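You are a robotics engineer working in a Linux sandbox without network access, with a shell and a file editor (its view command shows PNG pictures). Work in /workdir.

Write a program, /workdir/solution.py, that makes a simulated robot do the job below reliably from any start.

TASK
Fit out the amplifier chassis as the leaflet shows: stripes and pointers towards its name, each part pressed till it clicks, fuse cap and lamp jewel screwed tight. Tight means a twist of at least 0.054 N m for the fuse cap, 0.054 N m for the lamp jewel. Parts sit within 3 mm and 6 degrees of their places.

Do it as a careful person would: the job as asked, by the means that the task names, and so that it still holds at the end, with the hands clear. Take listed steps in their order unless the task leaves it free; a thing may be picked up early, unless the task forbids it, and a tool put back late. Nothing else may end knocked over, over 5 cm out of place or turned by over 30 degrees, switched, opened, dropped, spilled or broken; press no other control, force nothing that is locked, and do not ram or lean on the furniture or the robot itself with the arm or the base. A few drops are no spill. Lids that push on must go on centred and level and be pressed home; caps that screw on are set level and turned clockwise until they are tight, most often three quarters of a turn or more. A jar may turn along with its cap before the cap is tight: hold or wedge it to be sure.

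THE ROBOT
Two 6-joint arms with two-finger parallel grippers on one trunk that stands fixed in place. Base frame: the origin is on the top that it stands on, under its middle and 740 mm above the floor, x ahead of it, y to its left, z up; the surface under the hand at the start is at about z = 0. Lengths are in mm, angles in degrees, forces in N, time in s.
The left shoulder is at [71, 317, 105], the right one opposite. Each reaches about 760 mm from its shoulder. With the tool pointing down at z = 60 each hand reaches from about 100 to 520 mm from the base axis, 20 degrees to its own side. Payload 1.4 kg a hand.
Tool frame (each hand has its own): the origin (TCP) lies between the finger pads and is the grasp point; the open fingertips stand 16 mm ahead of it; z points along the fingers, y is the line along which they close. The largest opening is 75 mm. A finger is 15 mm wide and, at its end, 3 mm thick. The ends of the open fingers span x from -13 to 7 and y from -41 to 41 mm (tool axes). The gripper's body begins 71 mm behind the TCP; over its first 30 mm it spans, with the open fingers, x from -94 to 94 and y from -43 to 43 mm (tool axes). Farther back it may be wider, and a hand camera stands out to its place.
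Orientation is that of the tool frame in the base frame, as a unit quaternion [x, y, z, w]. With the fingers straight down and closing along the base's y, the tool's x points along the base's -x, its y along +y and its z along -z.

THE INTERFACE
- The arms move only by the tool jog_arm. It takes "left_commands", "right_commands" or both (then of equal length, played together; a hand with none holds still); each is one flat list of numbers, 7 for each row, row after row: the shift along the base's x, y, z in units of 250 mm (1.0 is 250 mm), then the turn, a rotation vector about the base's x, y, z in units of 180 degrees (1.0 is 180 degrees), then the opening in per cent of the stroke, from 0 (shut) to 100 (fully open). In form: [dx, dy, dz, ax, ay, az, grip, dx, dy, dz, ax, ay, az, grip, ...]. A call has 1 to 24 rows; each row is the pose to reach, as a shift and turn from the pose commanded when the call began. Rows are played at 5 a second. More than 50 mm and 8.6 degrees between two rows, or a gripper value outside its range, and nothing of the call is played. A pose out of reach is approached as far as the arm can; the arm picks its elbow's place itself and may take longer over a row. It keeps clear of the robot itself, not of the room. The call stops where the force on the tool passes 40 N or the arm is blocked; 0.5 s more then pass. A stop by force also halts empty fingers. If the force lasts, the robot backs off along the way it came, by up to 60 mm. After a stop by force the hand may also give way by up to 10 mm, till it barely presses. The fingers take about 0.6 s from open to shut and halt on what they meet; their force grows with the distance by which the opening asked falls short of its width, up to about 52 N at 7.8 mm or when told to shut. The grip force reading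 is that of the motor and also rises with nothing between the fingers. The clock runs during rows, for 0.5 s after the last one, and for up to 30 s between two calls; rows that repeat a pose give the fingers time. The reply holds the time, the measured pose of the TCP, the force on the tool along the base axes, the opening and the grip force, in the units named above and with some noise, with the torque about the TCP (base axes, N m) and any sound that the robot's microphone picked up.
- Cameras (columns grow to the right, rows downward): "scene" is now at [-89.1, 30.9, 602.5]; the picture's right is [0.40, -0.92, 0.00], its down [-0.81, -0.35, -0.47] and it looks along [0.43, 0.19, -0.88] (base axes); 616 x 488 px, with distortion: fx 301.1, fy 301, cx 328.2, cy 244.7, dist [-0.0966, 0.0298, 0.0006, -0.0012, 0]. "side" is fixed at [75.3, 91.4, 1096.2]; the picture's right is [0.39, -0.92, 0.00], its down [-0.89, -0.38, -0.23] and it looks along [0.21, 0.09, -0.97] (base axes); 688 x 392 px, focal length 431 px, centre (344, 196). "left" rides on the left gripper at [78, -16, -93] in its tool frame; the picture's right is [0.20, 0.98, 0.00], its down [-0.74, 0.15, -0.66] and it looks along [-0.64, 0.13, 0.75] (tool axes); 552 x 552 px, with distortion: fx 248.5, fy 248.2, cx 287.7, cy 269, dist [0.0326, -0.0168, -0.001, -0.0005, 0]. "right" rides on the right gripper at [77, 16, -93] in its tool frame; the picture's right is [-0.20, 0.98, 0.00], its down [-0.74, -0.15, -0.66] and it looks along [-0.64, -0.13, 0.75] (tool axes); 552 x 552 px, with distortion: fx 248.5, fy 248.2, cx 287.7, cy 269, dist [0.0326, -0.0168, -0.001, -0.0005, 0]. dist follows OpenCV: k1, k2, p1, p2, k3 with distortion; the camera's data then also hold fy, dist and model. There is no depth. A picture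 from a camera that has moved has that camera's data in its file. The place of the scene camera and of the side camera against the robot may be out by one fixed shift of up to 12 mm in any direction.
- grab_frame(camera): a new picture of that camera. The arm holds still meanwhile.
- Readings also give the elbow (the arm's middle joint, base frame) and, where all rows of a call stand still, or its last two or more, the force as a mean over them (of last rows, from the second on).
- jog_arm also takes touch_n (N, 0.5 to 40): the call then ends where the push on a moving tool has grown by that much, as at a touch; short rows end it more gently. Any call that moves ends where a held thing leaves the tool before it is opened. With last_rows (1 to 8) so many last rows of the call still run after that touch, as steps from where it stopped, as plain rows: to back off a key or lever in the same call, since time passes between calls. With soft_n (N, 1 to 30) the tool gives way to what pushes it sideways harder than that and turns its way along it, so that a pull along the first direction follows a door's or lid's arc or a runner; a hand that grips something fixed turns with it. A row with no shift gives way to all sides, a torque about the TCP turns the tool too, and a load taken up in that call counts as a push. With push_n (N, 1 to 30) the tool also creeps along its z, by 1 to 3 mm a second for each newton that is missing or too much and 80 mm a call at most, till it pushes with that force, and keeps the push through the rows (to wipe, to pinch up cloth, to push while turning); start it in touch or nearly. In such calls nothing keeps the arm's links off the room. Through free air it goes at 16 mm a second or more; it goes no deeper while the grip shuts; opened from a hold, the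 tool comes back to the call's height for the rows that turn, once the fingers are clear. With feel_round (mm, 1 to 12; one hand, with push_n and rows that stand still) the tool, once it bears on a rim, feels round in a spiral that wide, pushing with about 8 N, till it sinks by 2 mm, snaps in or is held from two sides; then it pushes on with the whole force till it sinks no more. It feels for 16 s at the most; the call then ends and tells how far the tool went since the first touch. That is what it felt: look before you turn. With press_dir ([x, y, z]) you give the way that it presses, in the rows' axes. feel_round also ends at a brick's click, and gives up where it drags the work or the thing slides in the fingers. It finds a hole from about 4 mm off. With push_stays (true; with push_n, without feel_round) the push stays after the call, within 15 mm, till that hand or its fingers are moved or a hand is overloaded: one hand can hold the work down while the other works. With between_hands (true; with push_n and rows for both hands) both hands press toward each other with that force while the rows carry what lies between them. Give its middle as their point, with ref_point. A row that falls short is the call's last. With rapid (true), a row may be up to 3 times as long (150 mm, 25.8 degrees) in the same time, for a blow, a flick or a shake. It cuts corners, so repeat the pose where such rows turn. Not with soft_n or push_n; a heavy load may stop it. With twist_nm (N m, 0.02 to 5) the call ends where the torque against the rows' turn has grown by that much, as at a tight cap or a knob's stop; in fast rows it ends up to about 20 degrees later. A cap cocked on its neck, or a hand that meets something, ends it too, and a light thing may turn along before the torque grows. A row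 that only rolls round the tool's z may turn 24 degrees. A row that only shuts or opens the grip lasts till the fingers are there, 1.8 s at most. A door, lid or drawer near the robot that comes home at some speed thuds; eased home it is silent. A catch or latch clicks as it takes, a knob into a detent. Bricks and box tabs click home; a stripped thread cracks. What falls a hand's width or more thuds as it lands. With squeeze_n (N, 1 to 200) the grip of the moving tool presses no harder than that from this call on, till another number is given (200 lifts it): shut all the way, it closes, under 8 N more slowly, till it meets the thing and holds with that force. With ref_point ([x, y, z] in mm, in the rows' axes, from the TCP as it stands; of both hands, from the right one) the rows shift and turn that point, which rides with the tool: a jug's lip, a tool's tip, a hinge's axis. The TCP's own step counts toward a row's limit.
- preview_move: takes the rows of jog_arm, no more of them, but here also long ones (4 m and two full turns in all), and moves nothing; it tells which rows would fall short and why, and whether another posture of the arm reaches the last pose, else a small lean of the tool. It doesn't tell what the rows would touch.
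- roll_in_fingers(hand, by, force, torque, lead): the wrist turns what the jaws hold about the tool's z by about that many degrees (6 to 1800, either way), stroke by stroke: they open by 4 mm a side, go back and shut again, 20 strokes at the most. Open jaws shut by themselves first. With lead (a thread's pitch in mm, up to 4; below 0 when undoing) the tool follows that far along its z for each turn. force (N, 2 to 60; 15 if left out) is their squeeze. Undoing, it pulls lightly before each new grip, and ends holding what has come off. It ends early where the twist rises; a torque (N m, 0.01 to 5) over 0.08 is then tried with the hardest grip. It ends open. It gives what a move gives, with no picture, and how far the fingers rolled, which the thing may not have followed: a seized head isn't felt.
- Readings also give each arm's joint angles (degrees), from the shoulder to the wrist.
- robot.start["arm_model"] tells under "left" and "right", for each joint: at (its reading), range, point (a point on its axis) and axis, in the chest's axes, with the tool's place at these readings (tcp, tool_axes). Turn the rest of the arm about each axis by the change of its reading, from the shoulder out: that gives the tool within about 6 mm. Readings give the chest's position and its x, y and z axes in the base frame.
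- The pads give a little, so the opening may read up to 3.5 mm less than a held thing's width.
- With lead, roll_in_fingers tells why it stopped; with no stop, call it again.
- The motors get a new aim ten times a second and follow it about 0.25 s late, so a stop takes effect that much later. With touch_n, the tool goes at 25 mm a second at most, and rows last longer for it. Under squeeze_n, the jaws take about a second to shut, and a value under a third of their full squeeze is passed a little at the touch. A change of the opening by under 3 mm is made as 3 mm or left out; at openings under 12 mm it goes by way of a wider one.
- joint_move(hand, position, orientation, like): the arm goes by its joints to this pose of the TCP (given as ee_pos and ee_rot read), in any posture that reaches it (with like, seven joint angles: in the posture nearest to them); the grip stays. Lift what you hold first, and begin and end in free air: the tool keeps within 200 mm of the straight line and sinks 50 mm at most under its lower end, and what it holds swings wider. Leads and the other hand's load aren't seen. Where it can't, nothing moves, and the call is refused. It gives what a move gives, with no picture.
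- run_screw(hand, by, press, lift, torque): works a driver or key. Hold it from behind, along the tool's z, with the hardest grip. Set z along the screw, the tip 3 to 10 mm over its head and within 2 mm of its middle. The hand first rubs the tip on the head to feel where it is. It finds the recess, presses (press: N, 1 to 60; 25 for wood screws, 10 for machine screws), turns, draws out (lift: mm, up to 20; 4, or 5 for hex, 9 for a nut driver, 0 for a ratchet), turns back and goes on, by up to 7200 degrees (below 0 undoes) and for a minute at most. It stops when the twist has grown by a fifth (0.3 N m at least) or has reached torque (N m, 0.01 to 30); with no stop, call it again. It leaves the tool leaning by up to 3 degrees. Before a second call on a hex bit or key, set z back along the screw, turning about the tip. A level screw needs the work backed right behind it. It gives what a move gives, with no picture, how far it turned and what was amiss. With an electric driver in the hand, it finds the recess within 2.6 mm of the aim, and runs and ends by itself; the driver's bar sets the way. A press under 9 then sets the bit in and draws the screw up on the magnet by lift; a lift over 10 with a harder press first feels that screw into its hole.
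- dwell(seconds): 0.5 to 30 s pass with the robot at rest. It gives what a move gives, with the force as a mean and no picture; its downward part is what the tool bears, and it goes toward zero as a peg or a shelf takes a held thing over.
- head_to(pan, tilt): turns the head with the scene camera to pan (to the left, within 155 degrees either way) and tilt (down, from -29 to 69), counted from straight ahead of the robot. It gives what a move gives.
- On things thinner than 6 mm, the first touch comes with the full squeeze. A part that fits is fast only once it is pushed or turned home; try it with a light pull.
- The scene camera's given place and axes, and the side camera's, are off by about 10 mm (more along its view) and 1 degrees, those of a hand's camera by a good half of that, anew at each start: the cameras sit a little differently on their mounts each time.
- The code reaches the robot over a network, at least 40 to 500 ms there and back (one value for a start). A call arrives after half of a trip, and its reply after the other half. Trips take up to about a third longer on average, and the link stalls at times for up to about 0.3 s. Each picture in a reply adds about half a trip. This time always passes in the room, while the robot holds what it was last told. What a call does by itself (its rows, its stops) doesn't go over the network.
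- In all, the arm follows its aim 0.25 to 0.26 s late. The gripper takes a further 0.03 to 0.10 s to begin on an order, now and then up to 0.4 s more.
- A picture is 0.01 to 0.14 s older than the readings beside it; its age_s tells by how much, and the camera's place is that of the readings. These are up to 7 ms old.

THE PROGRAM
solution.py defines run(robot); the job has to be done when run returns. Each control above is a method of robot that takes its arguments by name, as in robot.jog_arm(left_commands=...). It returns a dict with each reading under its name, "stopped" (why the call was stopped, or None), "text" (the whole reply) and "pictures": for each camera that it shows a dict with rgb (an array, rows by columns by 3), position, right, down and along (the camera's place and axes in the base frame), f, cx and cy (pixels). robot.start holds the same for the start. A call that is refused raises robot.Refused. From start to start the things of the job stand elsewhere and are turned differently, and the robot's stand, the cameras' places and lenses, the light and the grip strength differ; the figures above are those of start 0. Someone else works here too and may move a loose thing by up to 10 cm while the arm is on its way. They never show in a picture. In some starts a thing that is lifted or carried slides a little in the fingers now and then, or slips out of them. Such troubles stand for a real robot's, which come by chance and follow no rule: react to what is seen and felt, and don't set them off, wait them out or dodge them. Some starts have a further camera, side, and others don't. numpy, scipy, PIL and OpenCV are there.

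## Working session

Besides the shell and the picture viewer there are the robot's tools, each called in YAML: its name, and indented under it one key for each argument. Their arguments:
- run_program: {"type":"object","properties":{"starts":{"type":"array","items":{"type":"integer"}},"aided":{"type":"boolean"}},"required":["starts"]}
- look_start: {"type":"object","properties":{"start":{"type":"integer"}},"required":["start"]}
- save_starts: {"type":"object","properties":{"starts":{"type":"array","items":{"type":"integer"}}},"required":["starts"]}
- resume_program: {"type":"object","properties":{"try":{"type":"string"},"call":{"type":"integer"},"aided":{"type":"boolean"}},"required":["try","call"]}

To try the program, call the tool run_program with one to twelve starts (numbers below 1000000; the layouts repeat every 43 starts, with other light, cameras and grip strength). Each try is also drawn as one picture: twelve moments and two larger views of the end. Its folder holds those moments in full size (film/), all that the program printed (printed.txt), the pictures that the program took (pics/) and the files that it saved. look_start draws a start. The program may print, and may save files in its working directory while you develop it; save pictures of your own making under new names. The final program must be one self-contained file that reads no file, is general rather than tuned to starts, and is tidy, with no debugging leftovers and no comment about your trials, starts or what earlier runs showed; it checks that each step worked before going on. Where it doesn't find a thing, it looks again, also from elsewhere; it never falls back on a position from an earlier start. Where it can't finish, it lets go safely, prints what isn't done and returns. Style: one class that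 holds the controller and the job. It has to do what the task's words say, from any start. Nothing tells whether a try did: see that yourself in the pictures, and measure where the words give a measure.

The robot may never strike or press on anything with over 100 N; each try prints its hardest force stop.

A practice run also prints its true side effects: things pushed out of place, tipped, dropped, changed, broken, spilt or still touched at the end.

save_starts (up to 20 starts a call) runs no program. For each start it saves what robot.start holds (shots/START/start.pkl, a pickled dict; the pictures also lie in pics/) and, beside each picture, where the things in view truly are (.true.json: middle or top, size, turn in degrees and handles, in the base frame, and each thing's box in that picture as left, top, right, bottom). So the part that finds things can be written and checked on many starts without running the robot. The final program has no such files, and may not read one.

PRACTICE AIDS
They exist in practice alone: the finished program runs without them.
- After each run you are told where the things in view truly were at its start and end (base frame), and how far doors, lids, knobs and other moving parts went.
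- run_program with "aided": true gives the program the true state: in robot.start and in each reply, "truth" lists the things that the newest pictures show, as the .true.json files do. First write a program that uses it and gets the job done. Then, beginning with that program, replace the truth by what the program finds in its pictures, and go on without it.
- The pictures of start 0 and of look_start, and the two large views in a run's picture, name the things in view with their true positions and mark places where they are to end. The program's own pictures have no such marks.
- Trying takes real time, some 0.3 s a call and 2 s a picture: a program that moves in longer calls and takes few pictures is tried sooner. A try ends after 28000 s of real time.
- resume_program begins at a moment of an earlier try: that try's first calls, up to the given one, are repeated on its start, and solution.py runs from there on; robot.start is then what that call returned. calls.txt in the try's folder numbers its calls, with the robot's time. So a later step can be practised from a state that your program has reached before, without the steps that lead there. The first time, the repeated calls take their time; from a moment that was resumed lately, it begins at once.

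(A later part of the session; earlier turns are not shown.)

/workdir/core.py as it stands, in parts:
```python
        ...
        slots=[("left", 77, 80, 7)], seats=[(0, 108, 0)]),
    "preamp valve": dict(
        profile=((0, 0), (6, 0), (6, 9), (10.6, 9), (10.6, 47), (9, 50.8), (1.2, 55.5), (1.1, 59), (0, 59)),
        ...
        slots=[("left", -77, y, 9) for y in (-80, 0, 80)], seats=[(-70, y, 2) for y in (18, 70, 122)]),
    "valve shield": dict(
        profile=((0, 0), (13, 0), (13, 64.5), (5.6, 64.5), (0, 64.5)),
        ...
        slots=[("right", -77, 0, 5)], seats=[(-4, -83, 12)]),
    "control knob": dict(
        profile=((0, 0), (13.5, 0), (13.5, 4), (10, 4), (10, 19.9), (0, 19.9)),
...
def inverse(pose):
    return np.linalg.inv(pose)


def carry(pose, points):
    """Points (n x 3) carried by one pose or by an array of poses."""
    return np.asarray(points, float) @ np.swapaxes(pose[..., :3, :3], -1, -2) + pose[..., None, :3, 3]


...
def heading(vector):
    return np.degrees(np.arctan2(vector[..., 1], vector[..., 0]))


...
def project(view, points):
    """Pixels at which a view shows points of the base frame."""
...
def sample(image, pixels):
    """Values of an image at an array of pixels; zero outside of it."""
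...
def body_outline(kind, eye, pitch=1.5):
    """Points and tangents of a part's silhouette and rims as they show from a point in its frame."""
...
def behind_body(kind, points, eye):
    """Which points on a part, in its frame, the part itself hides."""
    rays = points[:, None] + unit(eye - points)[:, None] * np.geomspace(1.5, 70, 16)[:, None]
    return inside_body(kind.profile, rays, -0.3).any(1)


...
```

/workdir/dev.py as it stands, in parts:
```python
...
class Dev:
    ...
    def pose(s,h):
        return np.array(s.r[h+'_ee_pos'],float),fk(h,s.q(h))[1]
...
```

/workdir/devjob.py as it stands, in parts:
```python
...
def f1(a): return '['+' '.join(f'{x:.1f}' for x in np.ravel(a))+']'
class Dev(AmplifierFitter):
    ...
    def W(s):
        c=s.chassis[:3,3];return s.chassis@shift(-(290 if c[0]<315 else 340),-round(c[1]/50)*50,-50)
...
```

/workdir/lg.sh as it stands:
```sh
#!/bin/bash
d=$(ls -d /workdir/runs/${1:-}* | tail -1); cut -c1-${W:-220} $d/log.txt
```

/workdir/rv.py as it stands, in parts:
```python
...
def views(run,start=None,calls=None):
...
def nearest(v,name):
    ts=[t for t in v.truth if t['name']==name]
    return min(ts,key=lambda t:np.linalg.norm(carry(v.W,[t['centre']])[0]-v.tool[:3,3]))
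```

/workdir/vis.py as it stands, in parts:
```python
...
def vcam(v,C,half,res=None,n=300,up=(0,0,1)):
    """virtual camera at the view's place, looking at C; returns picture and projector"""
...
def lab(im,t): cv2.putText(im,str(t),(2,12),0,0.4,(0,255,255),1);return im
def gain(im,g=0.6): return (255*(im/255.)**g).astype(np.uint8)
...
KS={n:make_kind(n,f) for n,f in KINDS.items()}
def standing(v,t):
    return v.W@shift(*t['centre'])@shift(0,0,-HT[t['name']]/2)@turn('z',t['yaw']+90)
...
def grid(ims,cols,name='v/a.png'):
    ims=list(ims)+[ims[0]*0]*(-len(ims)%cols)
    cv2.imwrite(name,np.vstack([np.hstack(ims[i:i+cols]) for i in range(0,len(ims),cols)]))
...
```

```bash
cd /workdir; ./lg.sh | grep -v "  gap" | sed 's/ wob .*//; s/preamp valve/pre/; s/valve shield/shield/; s/control knob/knob/' | cut -c1-170
```

```text
 199   447s === seat 5 pre cpu 0
 203   454s   measure True 1.20 pre at [-77.1 230.4 -41.0] yaw 13.1 tilt 0.0 | err [-0.1 0.4 0.0] true yaw 8 tilt 0 foot -41  marks 0
 207   460s   measure True 1.36 pre at [-77.1 230.4 -41.0] yaw 8.4 tilt 0.0 | err [-0.1 0.4 -0.0] true yaw 8 tilt 0 foot -41 known marks 0
 211   466s   measure True 1.73 pre at [-76.7 310.6 -41.0] yaw -7.8 tilt 0.0 | err [0.3 0.6 -0.0] true yaw -12 tilt 0 foot -41  marks 0
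 215   472s   measure True 1.87 pre at [-76.7 310.3 -40.9] yaw -11.5 tilt 0.0 | err [0.3 0.3 0.1] true yaw -12 tilt 0 foot -41 known marks 4
 219   479s   measure True 1.10 pre at [-76.6 390.5 -41.0] yaw 10.1 tilt 0.0 | err [0.4 0.5 0.0] true yaw 9 tilt 0 foot -41 known marks 0
 219   479s  plan pre [-76.8 230.4 -41.0] left cost 4.0 tilt 20 az 10 h 37 yaw 0 final 0.2s
 219   479s  plan pre [-76.6 310.3 -40.9] left cost 4.1 tilt 20 az 10 h 37 yaw 0 final 0.2s
 219   479s  plan pre [-76.6 390.5 -41.0] left cost 4.0 tilt 20 az 10 h 37 yaw 0 final 0.2s
 219   479s PICK left pre at [-76.6 390.5 -41.0] yaw 10.1 tilt 0.0 | err [0.4 0.5 0.0] true yaw 9 tilt 0 foot -41
 224   492s   measure True 1.19 pre at [-76.4 390.4 -41.0] yaw 10.0 tilt 0.0 | err [0.6 0.4 -0.0] true yaw 9 tilt 0 foot -41 known marks 0
 229   504s   measure True 1.10 pre at [-76.3 390.2 -41.0] yaw 9.3 tilt 0.0 | err [0.7 0.2 -0.0] true yaw 9 tilt 0 foot -41 known marks 0
 231   509s   opening 19.8
 231   509s PUT [-70.0 18.0 2.0] yaw 0
 235   519s   held pre at [-66.4 18.2 21.9] yaw -1.3 tilt 2.5 | err [3.4 0.9 -1.1] true yaw 0 tilt 0 foot 23 vs grip [4.7 0.9 -0.7 0.5 -2.7 -1.1] marks 11
 238   524s   held pre at [-70.6 18.0 14.8] yaw -0.4 tilt 0.1 | err [3.4 1.1 -1.2] true yaw 1 tilt 3 foot 15 vs grip [-0.0 -0.0 -0.0 -0.0 0.0 -0.5] marks 10
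 240   529s   lower [1.6 -1.8 5.5] F [-0.3 -0.4 5.0]
 246   542s   press False [1.8 -1.6 5.3]
 251   552s   held pre at [-70.8 17.1 15.5] yaw -0.3 tilt 0.2 | err [3.3 1.2 -1.5] true yaw 1 tilt 3 foot 16 vs grip [0.0 0.0 0.0 0.0 -0.0 -0.2] marks 10
 253   557s   lower [1.1 -1.2 5.4] F [0.7 0.3 3.9]
 259   571s   press False [1.4 -0.6 5.4]
 264   581s   held pre at [-70.5 18.7 15.4] yaw 0.1 tilt 0.1 | err [3.5 0.7 -1.6] true yaw 2 tilt 3 foot 16 vs grip [0.0 0.0 -0.0 0.0 -0.0 -0.1] marks 10
 266   586s   lower [1.3 -0.5 5.4] F [0.7 -1.0 2.6]
 272   599s   press False [1.5 -0.8 5.5]
 277   609s   held pre at [-68.5 17.6 14.6] yaw -0.1 tilt 0.3 | err [3.4 0.7 -1.4] true yaw 2 tilt 3 foot 15 vs grip [0.0 0.0 -0.0 0.0 -0.0 -0.1] marks 10
 279   614s   lower [2.5 -1.3 5.4] F [-0.2 0.1 1.5]
 285   628s   press False [2.3 -1.4 5.3]
 290   638s   held pre at [-71.6 18.0 15.0] yaw -0.0 tilt 0.0 | err [3.4 1.0 -1.0] true yaw 2 tilt 3 foot 16 vs grip [-0.0 -0.0 -0.0 -0.0 0.0 -0.1] marks 10
 292   642s   lower [1.1 -1.5 5.1] F [0.1 -0.4 3.7]
 298   656s   press False [1.5 -1.1 4.9]
 302   663s   held pre at [-70.4 18.7 15.6] yaw -0.1 tilt 0.2 | err [3.6 0.8 -1.4] true yaw 2 tilt 3 foot 16 vs grip [0.0 0.0 0.0 0.0 -0.0 -0.0] marks 10
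 304   668s   lower [0.5 -0.9 5.3] F [0.8 0.1 3.4]
 310   681s   press False [0.9 -0.3 5.2]
 315   691s   held pre at [-70.6 17.2 15.7] yaw 0.2 tilt 0.2 | err [3.5 1.3 -1.3] true yaw 2 tilt 3 foot 16 vs grip [0.0 0.0 0.0 0.0 -0.0 0.0] marks 10
 317   696s   lower [2.9 -0.5 5.3] F [-0.5 -0.8 2.7]
 320   702s    ! heard: snap
 321   705s   press True [3.0 -0.3 -0.8]
 325   709s   measure False 0.78 pre at [-70.0 18.0 2.0] yaw -0.0 tilt 0.0 | err [-1.0 0.0 0.0] true yaw 2 tilt 2 foot 2 known marks 11
 325   709s === seat 6 pre cpu 7
 325   709s  plan pre [-76.8 230.4 -41.0] left cost 4.1 tilt 0 az 90 h 38 yaw 0 final 0.2s
 325   709s  plan pre [-76.7 310.3 -40.9] left cost 4.2 tilt 0 az 90 h 38 yaw 0 final 0.2s
 325   709s PICK left pre at [-76.8 230.4 -41.0] yaw 8.4 tilt 0.0 | err [0.2 0.4 -0.0] true yaw 8 tilt 0 foot -41
 329   719s   measure True 1.13 pre at [-76.9 229.9 -41.0] yaw 8.4 tilt 0.0 | err [0.1 -0.1 0.0] true yaw 8 tilt 0 foot -41 known marks 0
 332   725s   measure True 1.25 pre at [-77.0 230.3 -41.0] yaw 8.4 tilt 0.0 | err [0.0 0.3 0.0] true yaw 8 tilt 0 foot -41 known marks 0
 334   729s   opening 19.8
 334   729s PUT [-70.0 70.0 2.0] yaw 0
 337   736s   held pre at [-70.6 73.6 22.3] yaw 0.1 tilt 1.6 | err [-0.6 2.8 -1.7] true yaw -1 tilt 0 foot 24 vs grip [-0.0 3.0 -1.1 1.3 0.0 -0.0] marks 5
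 341   745s   held pre at [-70.9 70.5 14.7] yaw -0.1 tilt 0.3 | err [-0.0 2.6 -1.3] true yaw -1 tilt 1 foot 16 vs grip [0.0 0.0 0.0 0.0 0.0 0.0] marks 4
 343   750s   lower [1.0 -0.7 5.0] F [-0.8 0.7 2.6]
 349   763s   press False [1.0 -1.0 4.9]
 353   769s   held pre at [-71.6 69.5 14.9] yaw -0.2 tilt 0.2 | err [0.2 2.5 -2.1] true yaw -1 tilt 2 foot 16 vs grip [0.0 0.0 0.0 0.0 0.0 0.0] marks 4
 355   774s   lower [1.6 -0.6 4.9] F [-0.6 0.7 2.8]
 361   787s   press False [1.2 -0.5 4.7]
 366   797s   held pre at [-70.8 70.7 14.6] yaw 0.2 tilt 1.4 | err [0.0 2.4 -2.5] true yaw -1 tilt 2 foot 16 vs grip [0.0 -0.3 0.0 -1.2 -0.0 0.0] marks 4
 368   802s   lower [1.3 -1.4 4.8] F [-0.4 0.7 2.6]
 374   815s   press False [1.7 -1.1 4.7]
 378   822s   held pre at [-68.9 70.4 14.4] yaw -0.1 tilt 0.4 | err [-0.1 2.5 -2.6] true yaw -1 tilt 1 foot 16 vs grip [0.0 0.0 0.0 -0.0 -0.0 0.0] marks 4
 380   826s   lower [1.3 -1.0 4.6] F [0.9 1.1 4.0]
 386   839s   press False [1.5 -0.1 4.4]
 390   846s   held pre at [-71.7 69.9 14.9] yaw 0.0 tilt 0.3 | err [0.2 3.0 -2.1] true yaw -1 tilt 2 foot 17 vs grip [0.0 0.0 0.0 -0.0 -0.0 0.0] marks 4
 392   851s   lower [1.9 -1.3 4.8] F [-1.0 0.4 2.6]
 398   863s   press False [1.8 -1.5 4.4]
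 402   870s   held pre at [-70.2 71.6 14.5] yaw 0.1 tilt 0.4 | err [-0.4 2.7 -2.5] true yaw -1 tilt 2 foot 16 vs grip [0.0 -0.0 0.0 -0.0 -0.0 -0.0] marks 4
 404   875s   lower [2.0 -0.9 4.3] F [0.3 -0.4 2.9]
 410   888s   press False [1.8 -1.1 4.3]
 414   894s   held pre at [-70.2 69.0 15.2] yaw 0.0 tilt 0.3 | err [-0.3 3.2 -2.8] true yaw -1 tilt 2 foot 17 vs grip [0.0 0.0 0.0 -0.0 -0.0 -0.0] marks 4
 416   899s   lower [2.1 -1.1 4.2] F [-1.2 0.2 1.7]
 422   912s   press False [1.6 -0.6 4.1]
 427   922s   held pre at [-69.4 70.9 15.4] yaw 0.0 tilt 0.3 | err [-0.5 3.0 -2.6] true yaw -1 tilt 2 foot 17 vs grip [0.0 0.0 0.0 -0.0 -0.0 -0.0] marks 3
 429   927s   lower [1.7 -1.0 4.9] F [-0.4 -0.9 3.3]
 435   940s   press False [1.4 -1.3 4.4]
 440   950s   held pre at [-72.8 69.2 15.2] yaw 0.2 tilt 1.0 | err [0.0 2.6 -1.8] true yaw -1 tilt 2 foot 17 vs grip [0.0 -0.5 0.4 -1.1 -0.0 0.0] marks 4
 442   955s   lower [2.6 0.5 4.4] F [0.3 0.4 2.0]
 445   961s    ! heard: snap
 446   963s   press True [2.0 -0.1 -1.8]
 450   967s   measure True 0.95 pre at [-70.3 70.6 2.0] yaw -0.0 tilt 0.0 | err [-0.3 0.6 -0.0] true yaw -1 tilt 1 foot 2 known marks 7
 450   967s === seat 7 pre cpu 12
 450   967s  plan pre [-76.2 310.1 -40.9] left cost 4.1 tilt 0 az 60 h 38 yaw 0 final 0.2s
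 450   967s PICK left pre at [-76.2 310.1 -40.9] yaw -11.6 tilt 0.0 | err [0.8 0.1 0.1] true yaw -12 tilt 0 foot -41
 454   976s   measure True 1.10 pre at [-76.9 310.5 -41.0] yaw -11.6 tilt 0.0 | err [0.1 0.5 0.0] true yaw -12 tilt 0 foot -41 known marks 0
 457   982s   measure True 1.33 pre at [-76.8 310.5 -41.0] yaw -11.6 tilt 0.0 | err [0.2 0.5 0.0] true yaw -12 tilt 0 foot -41 known marks 0
 459   986s   opening 19.8
 459   986s PUT [-70.0 122.0 2.0] yaw 0
 462   993s   held pre at [-69.4 123.6 22.3] yaw 0.1 tilt 2.1 | err [0.0 0.7 0.3] true yaw -1 tilt 1 foot 22 vs grip [1.1 1.9 -0.2 2.0 -1.1 0.0] marks 4
 465   999s   held pre at [-69.8 123.1 15.1] yaw 0.2 tilt 0.3 | err [0.1 1.2 0.1] true yaw -1 tilt 2 foot 14 vs grip [-0.0 -0.0 -0.0 -0.0 0.0 -0.0] marks 4
 467  1003s   lower [1.5 0.8 6.2] F [1.0 1.0 4.3]
 470  1009s    ! heard: snap
 471  1011s   press True [1.4 0.2 0.2]
 475  1016s   measure True 1.02 pre at [-69.9 122.7 2.0] yaw -0.0 tilt 0.0 | err [0.1 0.7 0.0] true yaw -1 tilt 1 foot 2 known marks 4
 475  1016s === seat 8 shield cpu 13
 475  1016s  plan shield [76.5 -230.9 -44.1] left cost 4.7 tilt 20 az -20 h 37 yaw 340 final 0.2s
 475  1016s  plan shield [76.7 -310.8 -44.4] left cost 5.3 tilt 30 az -50 h 51 yaw 10 final 0.2s
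 475  1016s  plan shield [78.1 -390.7 -45.1] left cost 7.0 tilt 40 az -50 h 51 yaw 0 final 0.2s
 475  1016s PICK left shield at [76.5 -230.9 -44.1] yaw 0.0 tilt 0.7 | err [-0.3 -0.6 0.9] true yaw 7 tilt 0 foot -45
 480  1030s   measure True 1.30 shield at [77.8 -230.2 -45.0] yaw 0.0 tilt 0.0 | err [0.8 -0.2 0.0] true yaw 7 tilt 0 foot -45  marks 0
 484  1040s   measure True 1.21 shield at [81.6 -231.9 -45.1] yaw 0.0 tilt 0.1 | err [4.7 -1.9 -0.1] true yaw 7 tilt 0 foot -45  marks 0
 489  1052s   measure True 1.21 shield at [80.9 -231.5 -45.0] yaw 0.0 tilt 0.1 | err [3.9 -1.5 -0.0] true yaw 7 tilt 0 foot -45  marks 0
 491  1056s   opening 26.4
 491  1056s PUT [-70.0 122.0 -1.5] yaw 340
 495  1067s   held shield at [-72.8 124.6 73.3] yaw -19.8 tilt 1.4 | err [0.9 -0.8 0.3] true yaw -12 tilt 0 foot 72 vs grip [-3.5 1.3 0.9 0.4 1.0 0.0] marks 8
 498  1073s   held shield at [-70.7 121.6 64.2] yaw -20.1 tilt 0.3 | err [0.4 -0.4 0.2] true yaw -12 tilt 1 foot 63 vs grip [-0.0 0.0 0.0 0.0 0.0 -0.0] marks 7
 501  1085s   lower [0.4 0.3 1.2] F [0.2 0.1 3.0]
 505  1093s    ! heard: snap
 506  1096s   press True [0.5 0.7 -0.0]
 510  1100s   measure True 1.29 shield at [-69.5 121.7 -1.5] yaw -20.0 tilt 0.0 | err [0.5 -0.3 0.5] true yaw -12 tilt 0 foot -2  marks 7
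 510  1100s === seat 9 shield cpu 16
 510  1100s  plan shield [76.8 -310.8 -44.4] left cost 5.2 tilt 30 az -40 h 51 yaw 340 final 0.2s
 510  1100s  plan shield [78.2 -390.8 -45.1] left cost 6.8 tilt 40 az -50 h 51 yaw 350 final 0.2s
 510  1100s PICK left shield at [76.8 -310.8 -44.4] yaw 0.0 tilt 0.4 | err [-0.0 -0.7 0.6] true yaw -1 tilt 0 foot -45
 516  1119s SETBACK the left hand is caught on something
 516  1119s === seat 9 shield cpu 16
 516  1119s  plan shield [76.8 -310.8 -44.4] left cost 5.2 tilt 30 az -40 h 51 yaw 340 final 0.2s
 516  1119s  plan shield [78.2 -390.8 -45.1] left cost 6.8 tilt 40 az -50 h 51 yaw 350 final 0.2s
 516  1119s PICK left shield at [76.8 -310.8 -44.4] yaw 0.0 tilt 0.4 | err [-0.0 -0.7 0.6] true yaw -1 tilt 0 foot -45
 522  1133s   measure True 1.32 shield at [78.1 -310.4 -45.0] yaw 0.0 tilt 0.0 | err [1.1 -0.4 0.0] true yaw -1 tilt 0 foot -45  marks 0
 526  1142s   measure True 1.36 shield at [77.7 -310.3 -44.7] yaw 0.0 tilt 0.1 | err [0.8 -0.3 0.3] true yaw -1 tilt 0 foot -45  marks 0
 531  1155s SETBACK the left hand is caught on something
 531  1155s === seat 9 shield cpu 17
 531  1155s  plan shield [77.7 -310.3 -44.7] left cost 5.2 tilt 30 az -40 h 51 yaw 340 final 0.2s
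 531  1155s  plan shield [78.2 -390.8 -45.1] left cost 6.8 tilt 40 az -50 h 51 yaw 350 final 0.2s
 531  1155s PICK left shield at [77.7 -310.3 -44.7] yaw 0.0 tilt 0.1 | err [0.8 -0.3 0.3] true yaw -1 tilt 0 foot -45
 537  1171s   measure True 1.27 shield at [77.8 -310.8 -45.0] yaw 0.0 tilt 0.0 | err [0.8 -0.9 0.0] true yaw -1 tilt 0 foot -45  marks 0
 542  1184s   measure True 1.33 shield at [77.9 -310.1 -44.8] yaw 0.0 tilt 0.1 | err [0.9 -0.1 0.2] true yaw -1 tilt 0 foot -45  marks 0
 547  1196s   measure True 1.27 shield at [77.6 -310.4 -44.8] yaw 0.0 tilt 0.0 | err [0.7 -0.4 0.2] true yaw -1 tilt 0 foot -45  marks 0
 549  1200s   opening 27.1
 549  1200s PUT [-70.0 70.0 -1.5] yaw 340
 552  1208s   held shield at [-72.6 70.9 74.2] yaw -20.1 tilt 1.5 | err [1.1 -0.7 0.2] true yaw -28 tilt 0 foot 73 vs grip [-1.7 1.4 0.9 0.9 1.1 -0.0] marks 7
 555  1214s   held shield at [-71.7 69.5 65.0] yaw -20.0 tilt 0.6 | err [0.6 -0.4 1.0] true yaw -28 tilt 1 foot 64 vs grip [-0.0 0.0 -0.0 0.0 0.0 -0.0] marks 7
 558  1226s   lower [0.7 -0.1 1.9] F [0.8 -0.1 1.8]
 562  1234s    ! heard: snap
 563  1237s   press True [1.2 -0.0 0.3]
 567  1242s   measure True 1.04 shield at [-69.5 69.3 -1.5] yaw -20.0 tilt 0.0 | err [0.5 -0.7 0.5] true yaw -29 tilt 0 foot -2  marks 6
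 567  1242s === seat 10 shield cpu 19
 567  1242s  plan shield [78.1 -390.8 -45.1] right cost 5.8 tilt 40 az -10 h 37 yaw 80 final 0.2s
 567  1242s PICK right shield at [78.1 -390.8 -45.1] yaw 0.0 tilt 0.2 | err [1.2 -0.8 -0.1] true yaw -5 tilt 0 foot -45
 572  1257s   measure True 1.58 shield at [79.9 -390.8 -45.0] yaw 0.1 tilt 0.0 | err [2.9 -0.8 0.0] true yaw -5 tilt 0 foot -45  marks 0
 575  1263s   measure True 1.29 shield at [80.6 -390.5 -44.8] yaw 0.1 tilt 0.0 | err [3.6 -0.5 0.2] true yaw -5 tilt 0 foot -45  marks 0
 577  1266s   opening 26.4
 577  1266s PUT [-70.0 18.0 -1.5] yaw 80
 583  1283s   held shield at [-71.8 19.5 74.6] yaw 80.3 tilt 0.9 | err [0.2 0.0 0.6] true yaw 73 tilt 1 foot 73 vs grip [-0.2 0.0 0.5 -0.0 -0.2 -0.0] marks 5
 588  1297s SETBACK the right hand is caught on something
 589  1298s PUT [-40.0 -220.0 -45.0] yaw 20
 592  1306s   held shield at [-40.4 -219.6 -32.3] yaw 20.0 tilt 0.2 | err [2.6 0.5 0.7] true yaw 13 tilt 1 foot -33 vs grip [0.0 -0.0 -0.0 -0.0 -0.0 -0.0] marks 0
 596  1315s   held shield at [-40.0 -220.1 -40.4] yaw 20.0 tilt 0.2 | err [1.9 -0.0 0.6] true yaw 12 tilt 0 foot -41 vs grip [0.0 -0.0 -0.0 -0.0 -0.0 -0.0] marks 0
 598  1319s   lower [0.2 0.8 1.3] F [-0.3 0.1 -0.7]
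 603  1325s   measure True 1.14 shield at [-39.8 -218.6 -44.8] yaw 20.0 tilt 0.0 | err [3.2 0.4 0.2] true yaw 13 tilt 0 foot -45  marks 0
 603  1325s === seat 10 shield cpu 22
 603  1325s  plan shield [-39.8 -218.6 -44.8] left cost 4.4 tilt 20 az -30 h 51 yaw 40 final 0.2s
 603  1325s PICK left shield at [-39.8 -218.6 -44.8] yaw 20.0 tilt 0.0 | err [3.2 0.4 0.2] true yaw 13 tilt 0 foot -45
 604  1327s SETBACK no free way for the right arm
 604  1327s === seat 10 shield cpu 22
 604  1327s  plan shield [-39.8 -218.6 -44.8] left cost 4.4 tilt 20 az -30 h 51 yaw 40 final 0.2s
 604  1327s PICK left shield at [-39.8 -218.6 -44.8] yaw 20.0 tilt 0.0 | err [3.2 0.4 0.2] true yaw 13 tilt 0 foot -45
 611  1346s   measure True 1.32 shield at [-42.1 -219.2 -45.0] yaw 20.0 tilt 0.0 | err [0.9 -0.2 0.0] true yaw 13 tilt 0 foot -45  marks 4
 614  1352s   measure True 1.39 shield at [-42.0 -219.5 -44.8] yaw 20.0 tilt 0.1 | err [1.1 -0.5 0.2] true yaw 13 tilt 0 foot -45  marks 0
 616  1356s   opening 26.7
 616  1356s PUT [-70.0 18.0 -1.5] yaw 40
 621  1370s   held shield at [-70.3 17.7 73.3] yaw 40.1 tilt 0.4 | err [0.8 0.9 0.3] true yaw 33 tilt 0 foot 73 vs grip [-0.0 0.0 -0.0 0.0 0.0 -0.0] marks 7
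 624  1376s   held shield at [-70.4 18.6 65.3] yaw 40.4 tilt 0.2 | err [0.7 0.7 0.3] true yaw 34 tilt 0 foot 65 vs grip [-0.0 0.0 -0.0 0.0 0.0 -0.0] marks 7
 627  1387s   lower [1.1 -0.0 1.2] F [1.0 -0.3 1.4]
 631  1396s    ! heard: snap
 632  1398s   press True [1.6 0.8 -1.1]
 636  1403s   measure True 0.82 shield at [-69.5 18.1 -1.5] yaw 40.0 tilt 0.0 | err [0.5 0.1 0.5] true yaw 35 tilt 0 foot -2  marks 8
 636  1403s === seat 11 glass fuse cpu 24
 636  1403s  plan glass fuse [-76.6 -231.0 -45.1] left cost 7.0 tilt 10 az -160 h 39 yaw 20 final 0.1s
 636  1403s PICK left glass fuse at [-76.6 -231.0 -45.1] yaw 0.2 tilt 0.3 | err [0.5 -1.0 -0.1] true yaw 0 tilt 0 foot -45
 642  1420s   measure True 0.84 glass fuse at [-77.3 -230.2 -45.0] yaw 0.2 tilt 0.0 | err [-0.3 -0.2 0.0] true yaw 0 tilt 0 foot -45  marks 0
 646  1429s   measure True 0.97 glass fuse at [-77.3 -230.2 -45.0] yaw 0.2 tilt 0.0 | err [-0.3 -0.2 0.0] true yaw 0 tilt 0 foot -45  marks 0
 649  1434s   measure True 0.90 glass fuse at [-77.3 -230.2 -45.0] yaw 0.2 tilt 0.0 | err [-0.3 -0.2 0.0] true yaw 0 tilt 0 foot -45  marks 0
 651  1438s   opening 5.3
 651  1438s PUT [-4.0 -83.0 0.0] yaw 20
 654  1445s   held glass fuse at [-4.8 -83.5 31.8] yaw 20.2 tilt 1.3 | err [0.5 -0.3 0.8] true yaw 20 tilt 0 foot 31 vs grip [0.2 0.1 -0.1 -0.5 1.4 0.0] marks 4
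 658  1454s   held glass fuse at [-7.6 -86.4 24.1] yaw 19.7 tilt 2.4 | err [-1.1 -1.0 0.1] true yaw 20 tilt 1 foot 23 vs grip [-2.7 -1.0 -0.0 -0.8 2.2 -0.0] marks 4
 661  1463s   lower [5.4 2.1 18.3] F [-2.7 0.8 9.7]
 665  1470s   held glass fuse at [-9.8 -88.1 23.2] yaw 19.4 tilt 14.2 | err [-2.8 -2.6 -1.3] true yaw 21 tilt 5 foot 24 vs grip [-7.1 -2.6 -0.7 -4.9 13.6 -0.0] marks 4
 668  1480s   lower [5.8 2.6 15.5] F [-2.1 -0.3 7.7]
 672  1487s   held glass fuse at [-4.3 -83.0 24.3] yaw 20.0 tilt 0.6 | err [-0.4 -0.1 -2.7] true yaw 22 tilt 0 foot 27 vs grip [0.3 0.1 0.1 0.1 -0.4 -0.0] marks 6
 675  1497s   lower [0.6 0.0 -1.0] F [-0.3 -0.8 2.8]
 679  1501s   measure False -0.28 glass fuse at [-4.0 -83.0 0.0] yaw 20.0 tilt 0.0 | err [0.0 0.0 0.0] true yaw 21 tilt 0 foot 0  marks 5
 679  1501s === seat 12 lamp jewel cpu 26
 679  1501s Traceback (most recent call last):
  File "/workdir/devjob.py", line 89, in go
    try: what()
         ~~~~^^
  File "/workdir/core.py", line 1913, in fit_out
    self.advance(seat)
    ~~~~~~~~~~~~^^^^^^
  File "/workdir/devjob.py", line 83, in advance
    try: super().advance(seat)
         ~~~~~~~~~~~~~~~^^^^^^
  File "/workdir/core.py", line 1873, in advance
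    moves += filter(None, [self.plan_move(part, seat)])
                           ~~~~~~~~~~~~~~^^^^^^^^^^^^
  File "/workdir/devjob.py", line 62, in plan_move
    t=time.process_time();m=super().plan_move(part,seat)
                            ~~~~~~~~~~~~~~~~~^^^^^^^^^^^
  File "/workdir/core.py", line 1584, in plan_move
    if kind.socket and not self.has_room(kind, seat, layers["left"]) or not np.isfinite(here).any():
                           ~~~~~~~~~~~~~^^^^^^^^^^^^^^^^^^^^^^^^^^^^
  File "/workdir/core.py", line 1536, in has_room
    return clearance(layers, np.eye(4), body) >= 2
           ~~~~~~~~~^^^^^^^^^^^^^^^^^^^^^^^^^
  File "/workdir/core.py", line 533, in clearance
    found = np.minimum((heights - layers[0][cells]).min(1), 0)
                       ~~~~~~~~~~~~~~~~~~~~~~~~~~~~~~~~^^^
    return umr_minimum(a, axis, None, out, keepdims, initial, where)
ValueError: zero-size array to reduction operation minimum which has no identity

 679  1501s done 12 cpu 26
```

```bash
cd /workdir && python3 - <<'E'
from rv import *
ims=[]
for calls,name in (((235,238,337,341,462,465),'preamp valve'),((480,484,489,572,575,603),'valve shield')):
  for v in views(27,calls=calls):
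    k=KS[name];t=nearest(v,name);P=standing(v,t)
    im,pr=vcam(v,carry(P,[(0,0,k.height/2-3)])[0],38,n=440);im=gain(im,0.7)
    e=carry(inverse(P),[v.pose[:3,3]])[0];pts,_=body_outline(k,e,3);pts=pts[~behind_body(k,pts,e)]
    for u in pr(carry(P,pts)): cv2.circle(im,tuple(int(round(x*4)) for x in u),3,(0,255,0),-1,cv2.LINE_AA,2)
    ims.append(lab(np.ascontiguousarray(im[:,90:350]),v.call))
grid(ims,6)
E
./lg.sh | grep -A7 -E "^ (240|317|442|467) " | grep gap | cut -c1-70
```

```text
 240   529s     gap [1.6 -1.8 5.5] F [-0.3 -0.4 5.0]
 241   531s     gap [0.9 -1.4 4.7] F [0.8 -0.3 12.1]
 242   533s     gap [-0.3 -1.8 3.8] F [0.2 0.3 16.6]
 243   535s     gap [-2.4 -1.3 1.7] F [-1.2 0.8 20.4]
 244   537s     gap [-4.7 -0.3 -0.5] F [1.1 -0.6 25.2]
 246   542s     gap [1.8 -1.6 5.3] F [-0.3 0.9 2.9]
 317   696s     gap [2.9 -0.5 5.3] F [-0.5 -0.8 2.7]
 318   698s     gap [1.9 -1.0 3.3] F [0.4 -0.3 9.9]
 319   700s     gap [0.5 -0.6 0.5] F [1.0 -0.7 12.8]
 321   705s     gap [3.0 -0.3 -0.8] F [0.2 -0.6 -2.8]
 442   955s     gap [2.6 0.5 4.4] F [0.3 0.4 2.0]
 443   957s     gap [1.6 0.7 2.1] F [0.6 0.9 8.5]
 444   959s     gap [1.1 1.1 -0.0] F [1.3 0.8 13.5]
 446   963s     gap [2.0 -0.1 -1.8] F [1.3 -0.4 -3.0]
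 467  1003s     gap [1.5 0.8 6.2] F [1.0 1.0 4.3]
 468  1005s     gap [1.3 1.8 4.2] F [0.9 0.3 10.5]
 469  1007s     gap [1.2 2.2 1.7] F [0.5 0.8 15.6]
 471  1011s     gap [1.4 0.2 0.2] F [0.2 1.3 -0.6]
```

View /workdir/v/a.png

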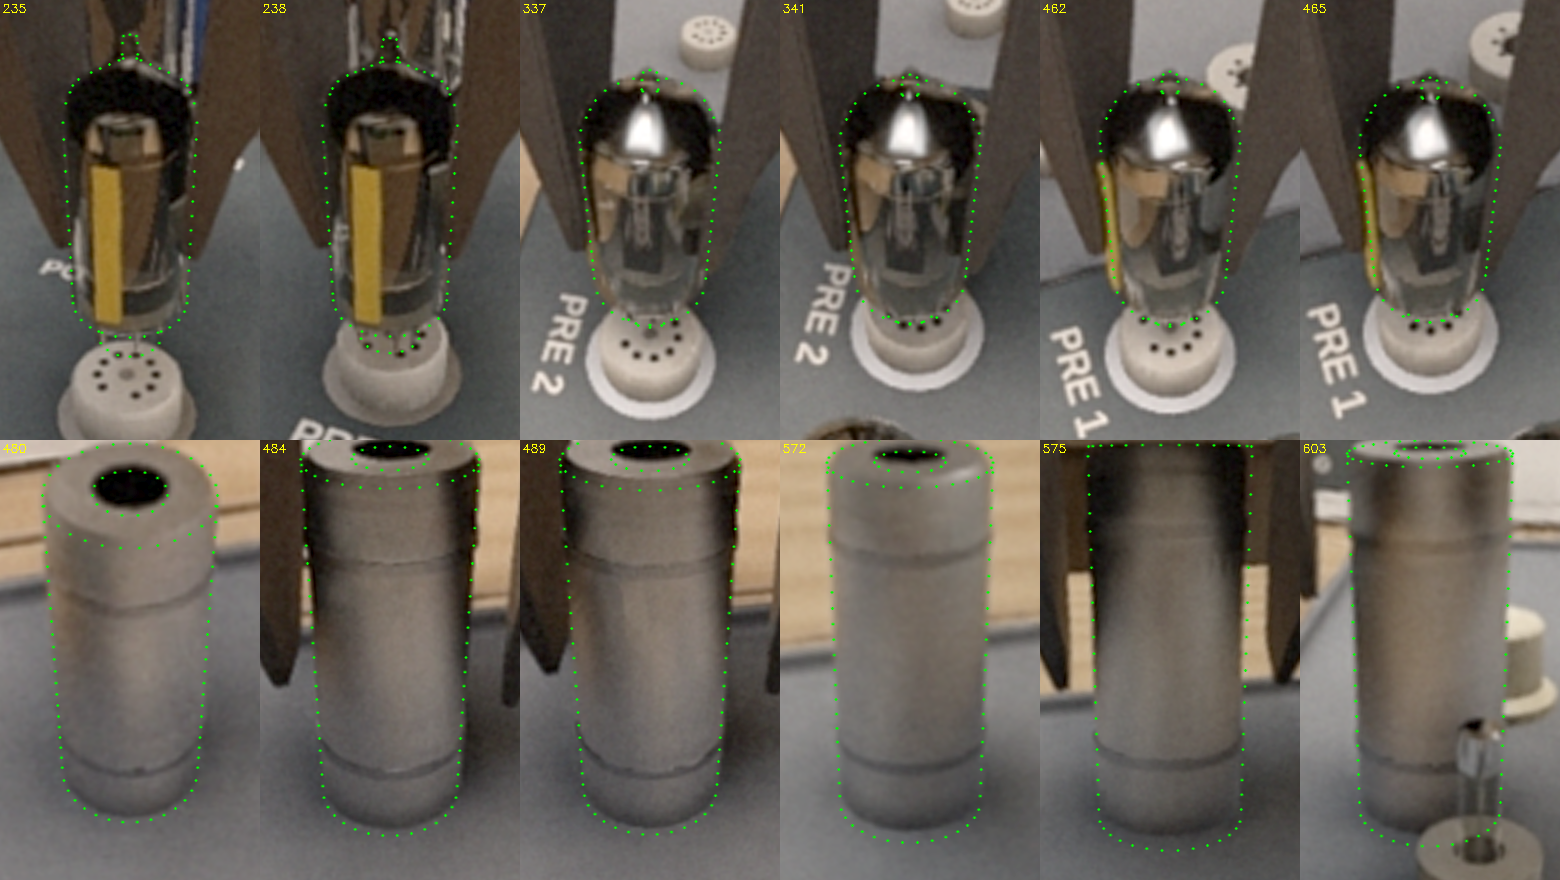

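```bash
cd /workdir && python3 - <<'E'
from rv import *
k=KS['valve shield']
for v in views(27,calls=(480,484,489,522,526,572,575,603,611,614,495,552,510,567)):
    t=nearest(v,k.name);P=standing(v,t);P[2,3]=(v.W@[0,0,np.mean(t['foot_top_z'])-32.3,1])[2] if t['foot_top_z'][0]!=5 else 5
    e=carry(inverse(P),[v.pose[:3,3]])[0];a=np.radians(heading(e)+np.linspace(-40,40,21));z=np.arange(-6,70,0.2)
    pts=np.stack(np.broadcast_arrays(13*np.cos(a),13*np.sin(a),z[:,None]),-1)
    g=sample(v.grey,project(v,carry(P,pts))).mean(1);d=np.gradient(g,0.2);d2=np.convolve(np.gradient(d,0.2),np.ones(5)/5,'same')
    w=lambda s,lo,hi:(z[(z>lo)&(z<hi)][s[(z>lo)&(z<hi)].argmax()],s[(z>lo)&(z<hi)].max())
    a2=a+np.pi;pts=np.stack(np.broadcast_arrays(13*np.cos(a2),13*np.sin(a2),z[:,None]),-1);db=np.abs(np.gradient(sample(v.rgb,project(v,carry(P,pts))).mean(1),0.2,axis=0)).sum(1)
    print(v.call,v.hand,'elev %.0f'%np.degrees(np.arctan2(e[2]-32,np.hypot(*e[:2]))),'bottom',f1(w(np.abs(d),-5,5)),'rib',f1(w(d2,5,16)),f1(w(d2,44,58)),'top',f1(w(np.abs(d),60,69)),'far top',f1(w(db,60,69)))
E
```

```text
480 left elev 45 bottom [1.2 14.5] rib [13.8 13.6] [53.0 17.3] top [66.6 7.6] far top [65.0 132.0]
484 left elev 32 bottom [1.6 18.0] rib [13.8 12.8] [53.4 25.3] top [66.2 60.4] far top [63.6 200.2]
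489 left elev 33 bottom [1.6 22.4] rib [14.0 22.1] [53.4 24.9] top [66.2 67.1] far top [65.4 187.1]
495 left elev 33 bottom [2.0 41.9] rib [15.8 25.0] [54.0 15.9] top [68.8 43.8] far top [65.8 221.7]
510 left elev 43 bottom [-0.6 35.2] rib [13.8 25.2] [53.2 16.4] top [66.4 10.2] far top [60.2 95.6]
522 left elev 38 bottom [1.4 16.1] rib [13.8 19.3] [53.2 19.9] top [66.4 12.8] far top [65.0 173.8]
526 left elev 28 bottom [1.2 20.8] rib [14.6 23.8] [53.0 19.9] top [68.8 42.6] far top [63.4 173.7]
552 left elev 28 bottom [1.6 20.7] rib [15.4 30.6] [53.4 15.9] top [68.0 44.6] far top [64.0 133.1]
567 left elev 35 bottom [0.0 20.6] rib [14.0 21.5] [53.2 12.8] top [66.2 23.5] far top [65.4 164.9]
572 right elev 27 bottom [2.4 22.1] rib [15.2 14.7] [53.4 13.9] top [68.4 31.9] far top [65.2 115.0]
575 right elev 15 bottom [2.6 12.8] rib [15.8 16.9] [52.8 6.1] top [66.2 91.2] far top [67.2 231.8]
603 right elev 21 bottom [4.6 10.1] rib [5.4 11.8] [53.0 9.9] top [65.6 72.5] far top [64.2 166.6]
611 left elev 46 bottom [1.6 8.6] rib [14.0 14.5] [53.2 11.4] top [67.2 4.3] far top [60.0 85.1]
614 left elev 37 bottom [1.4 12.0] rib [14.0 25.2] [53.2 23.7] top [66.4 47.6] far top [62.4 152.2]
```

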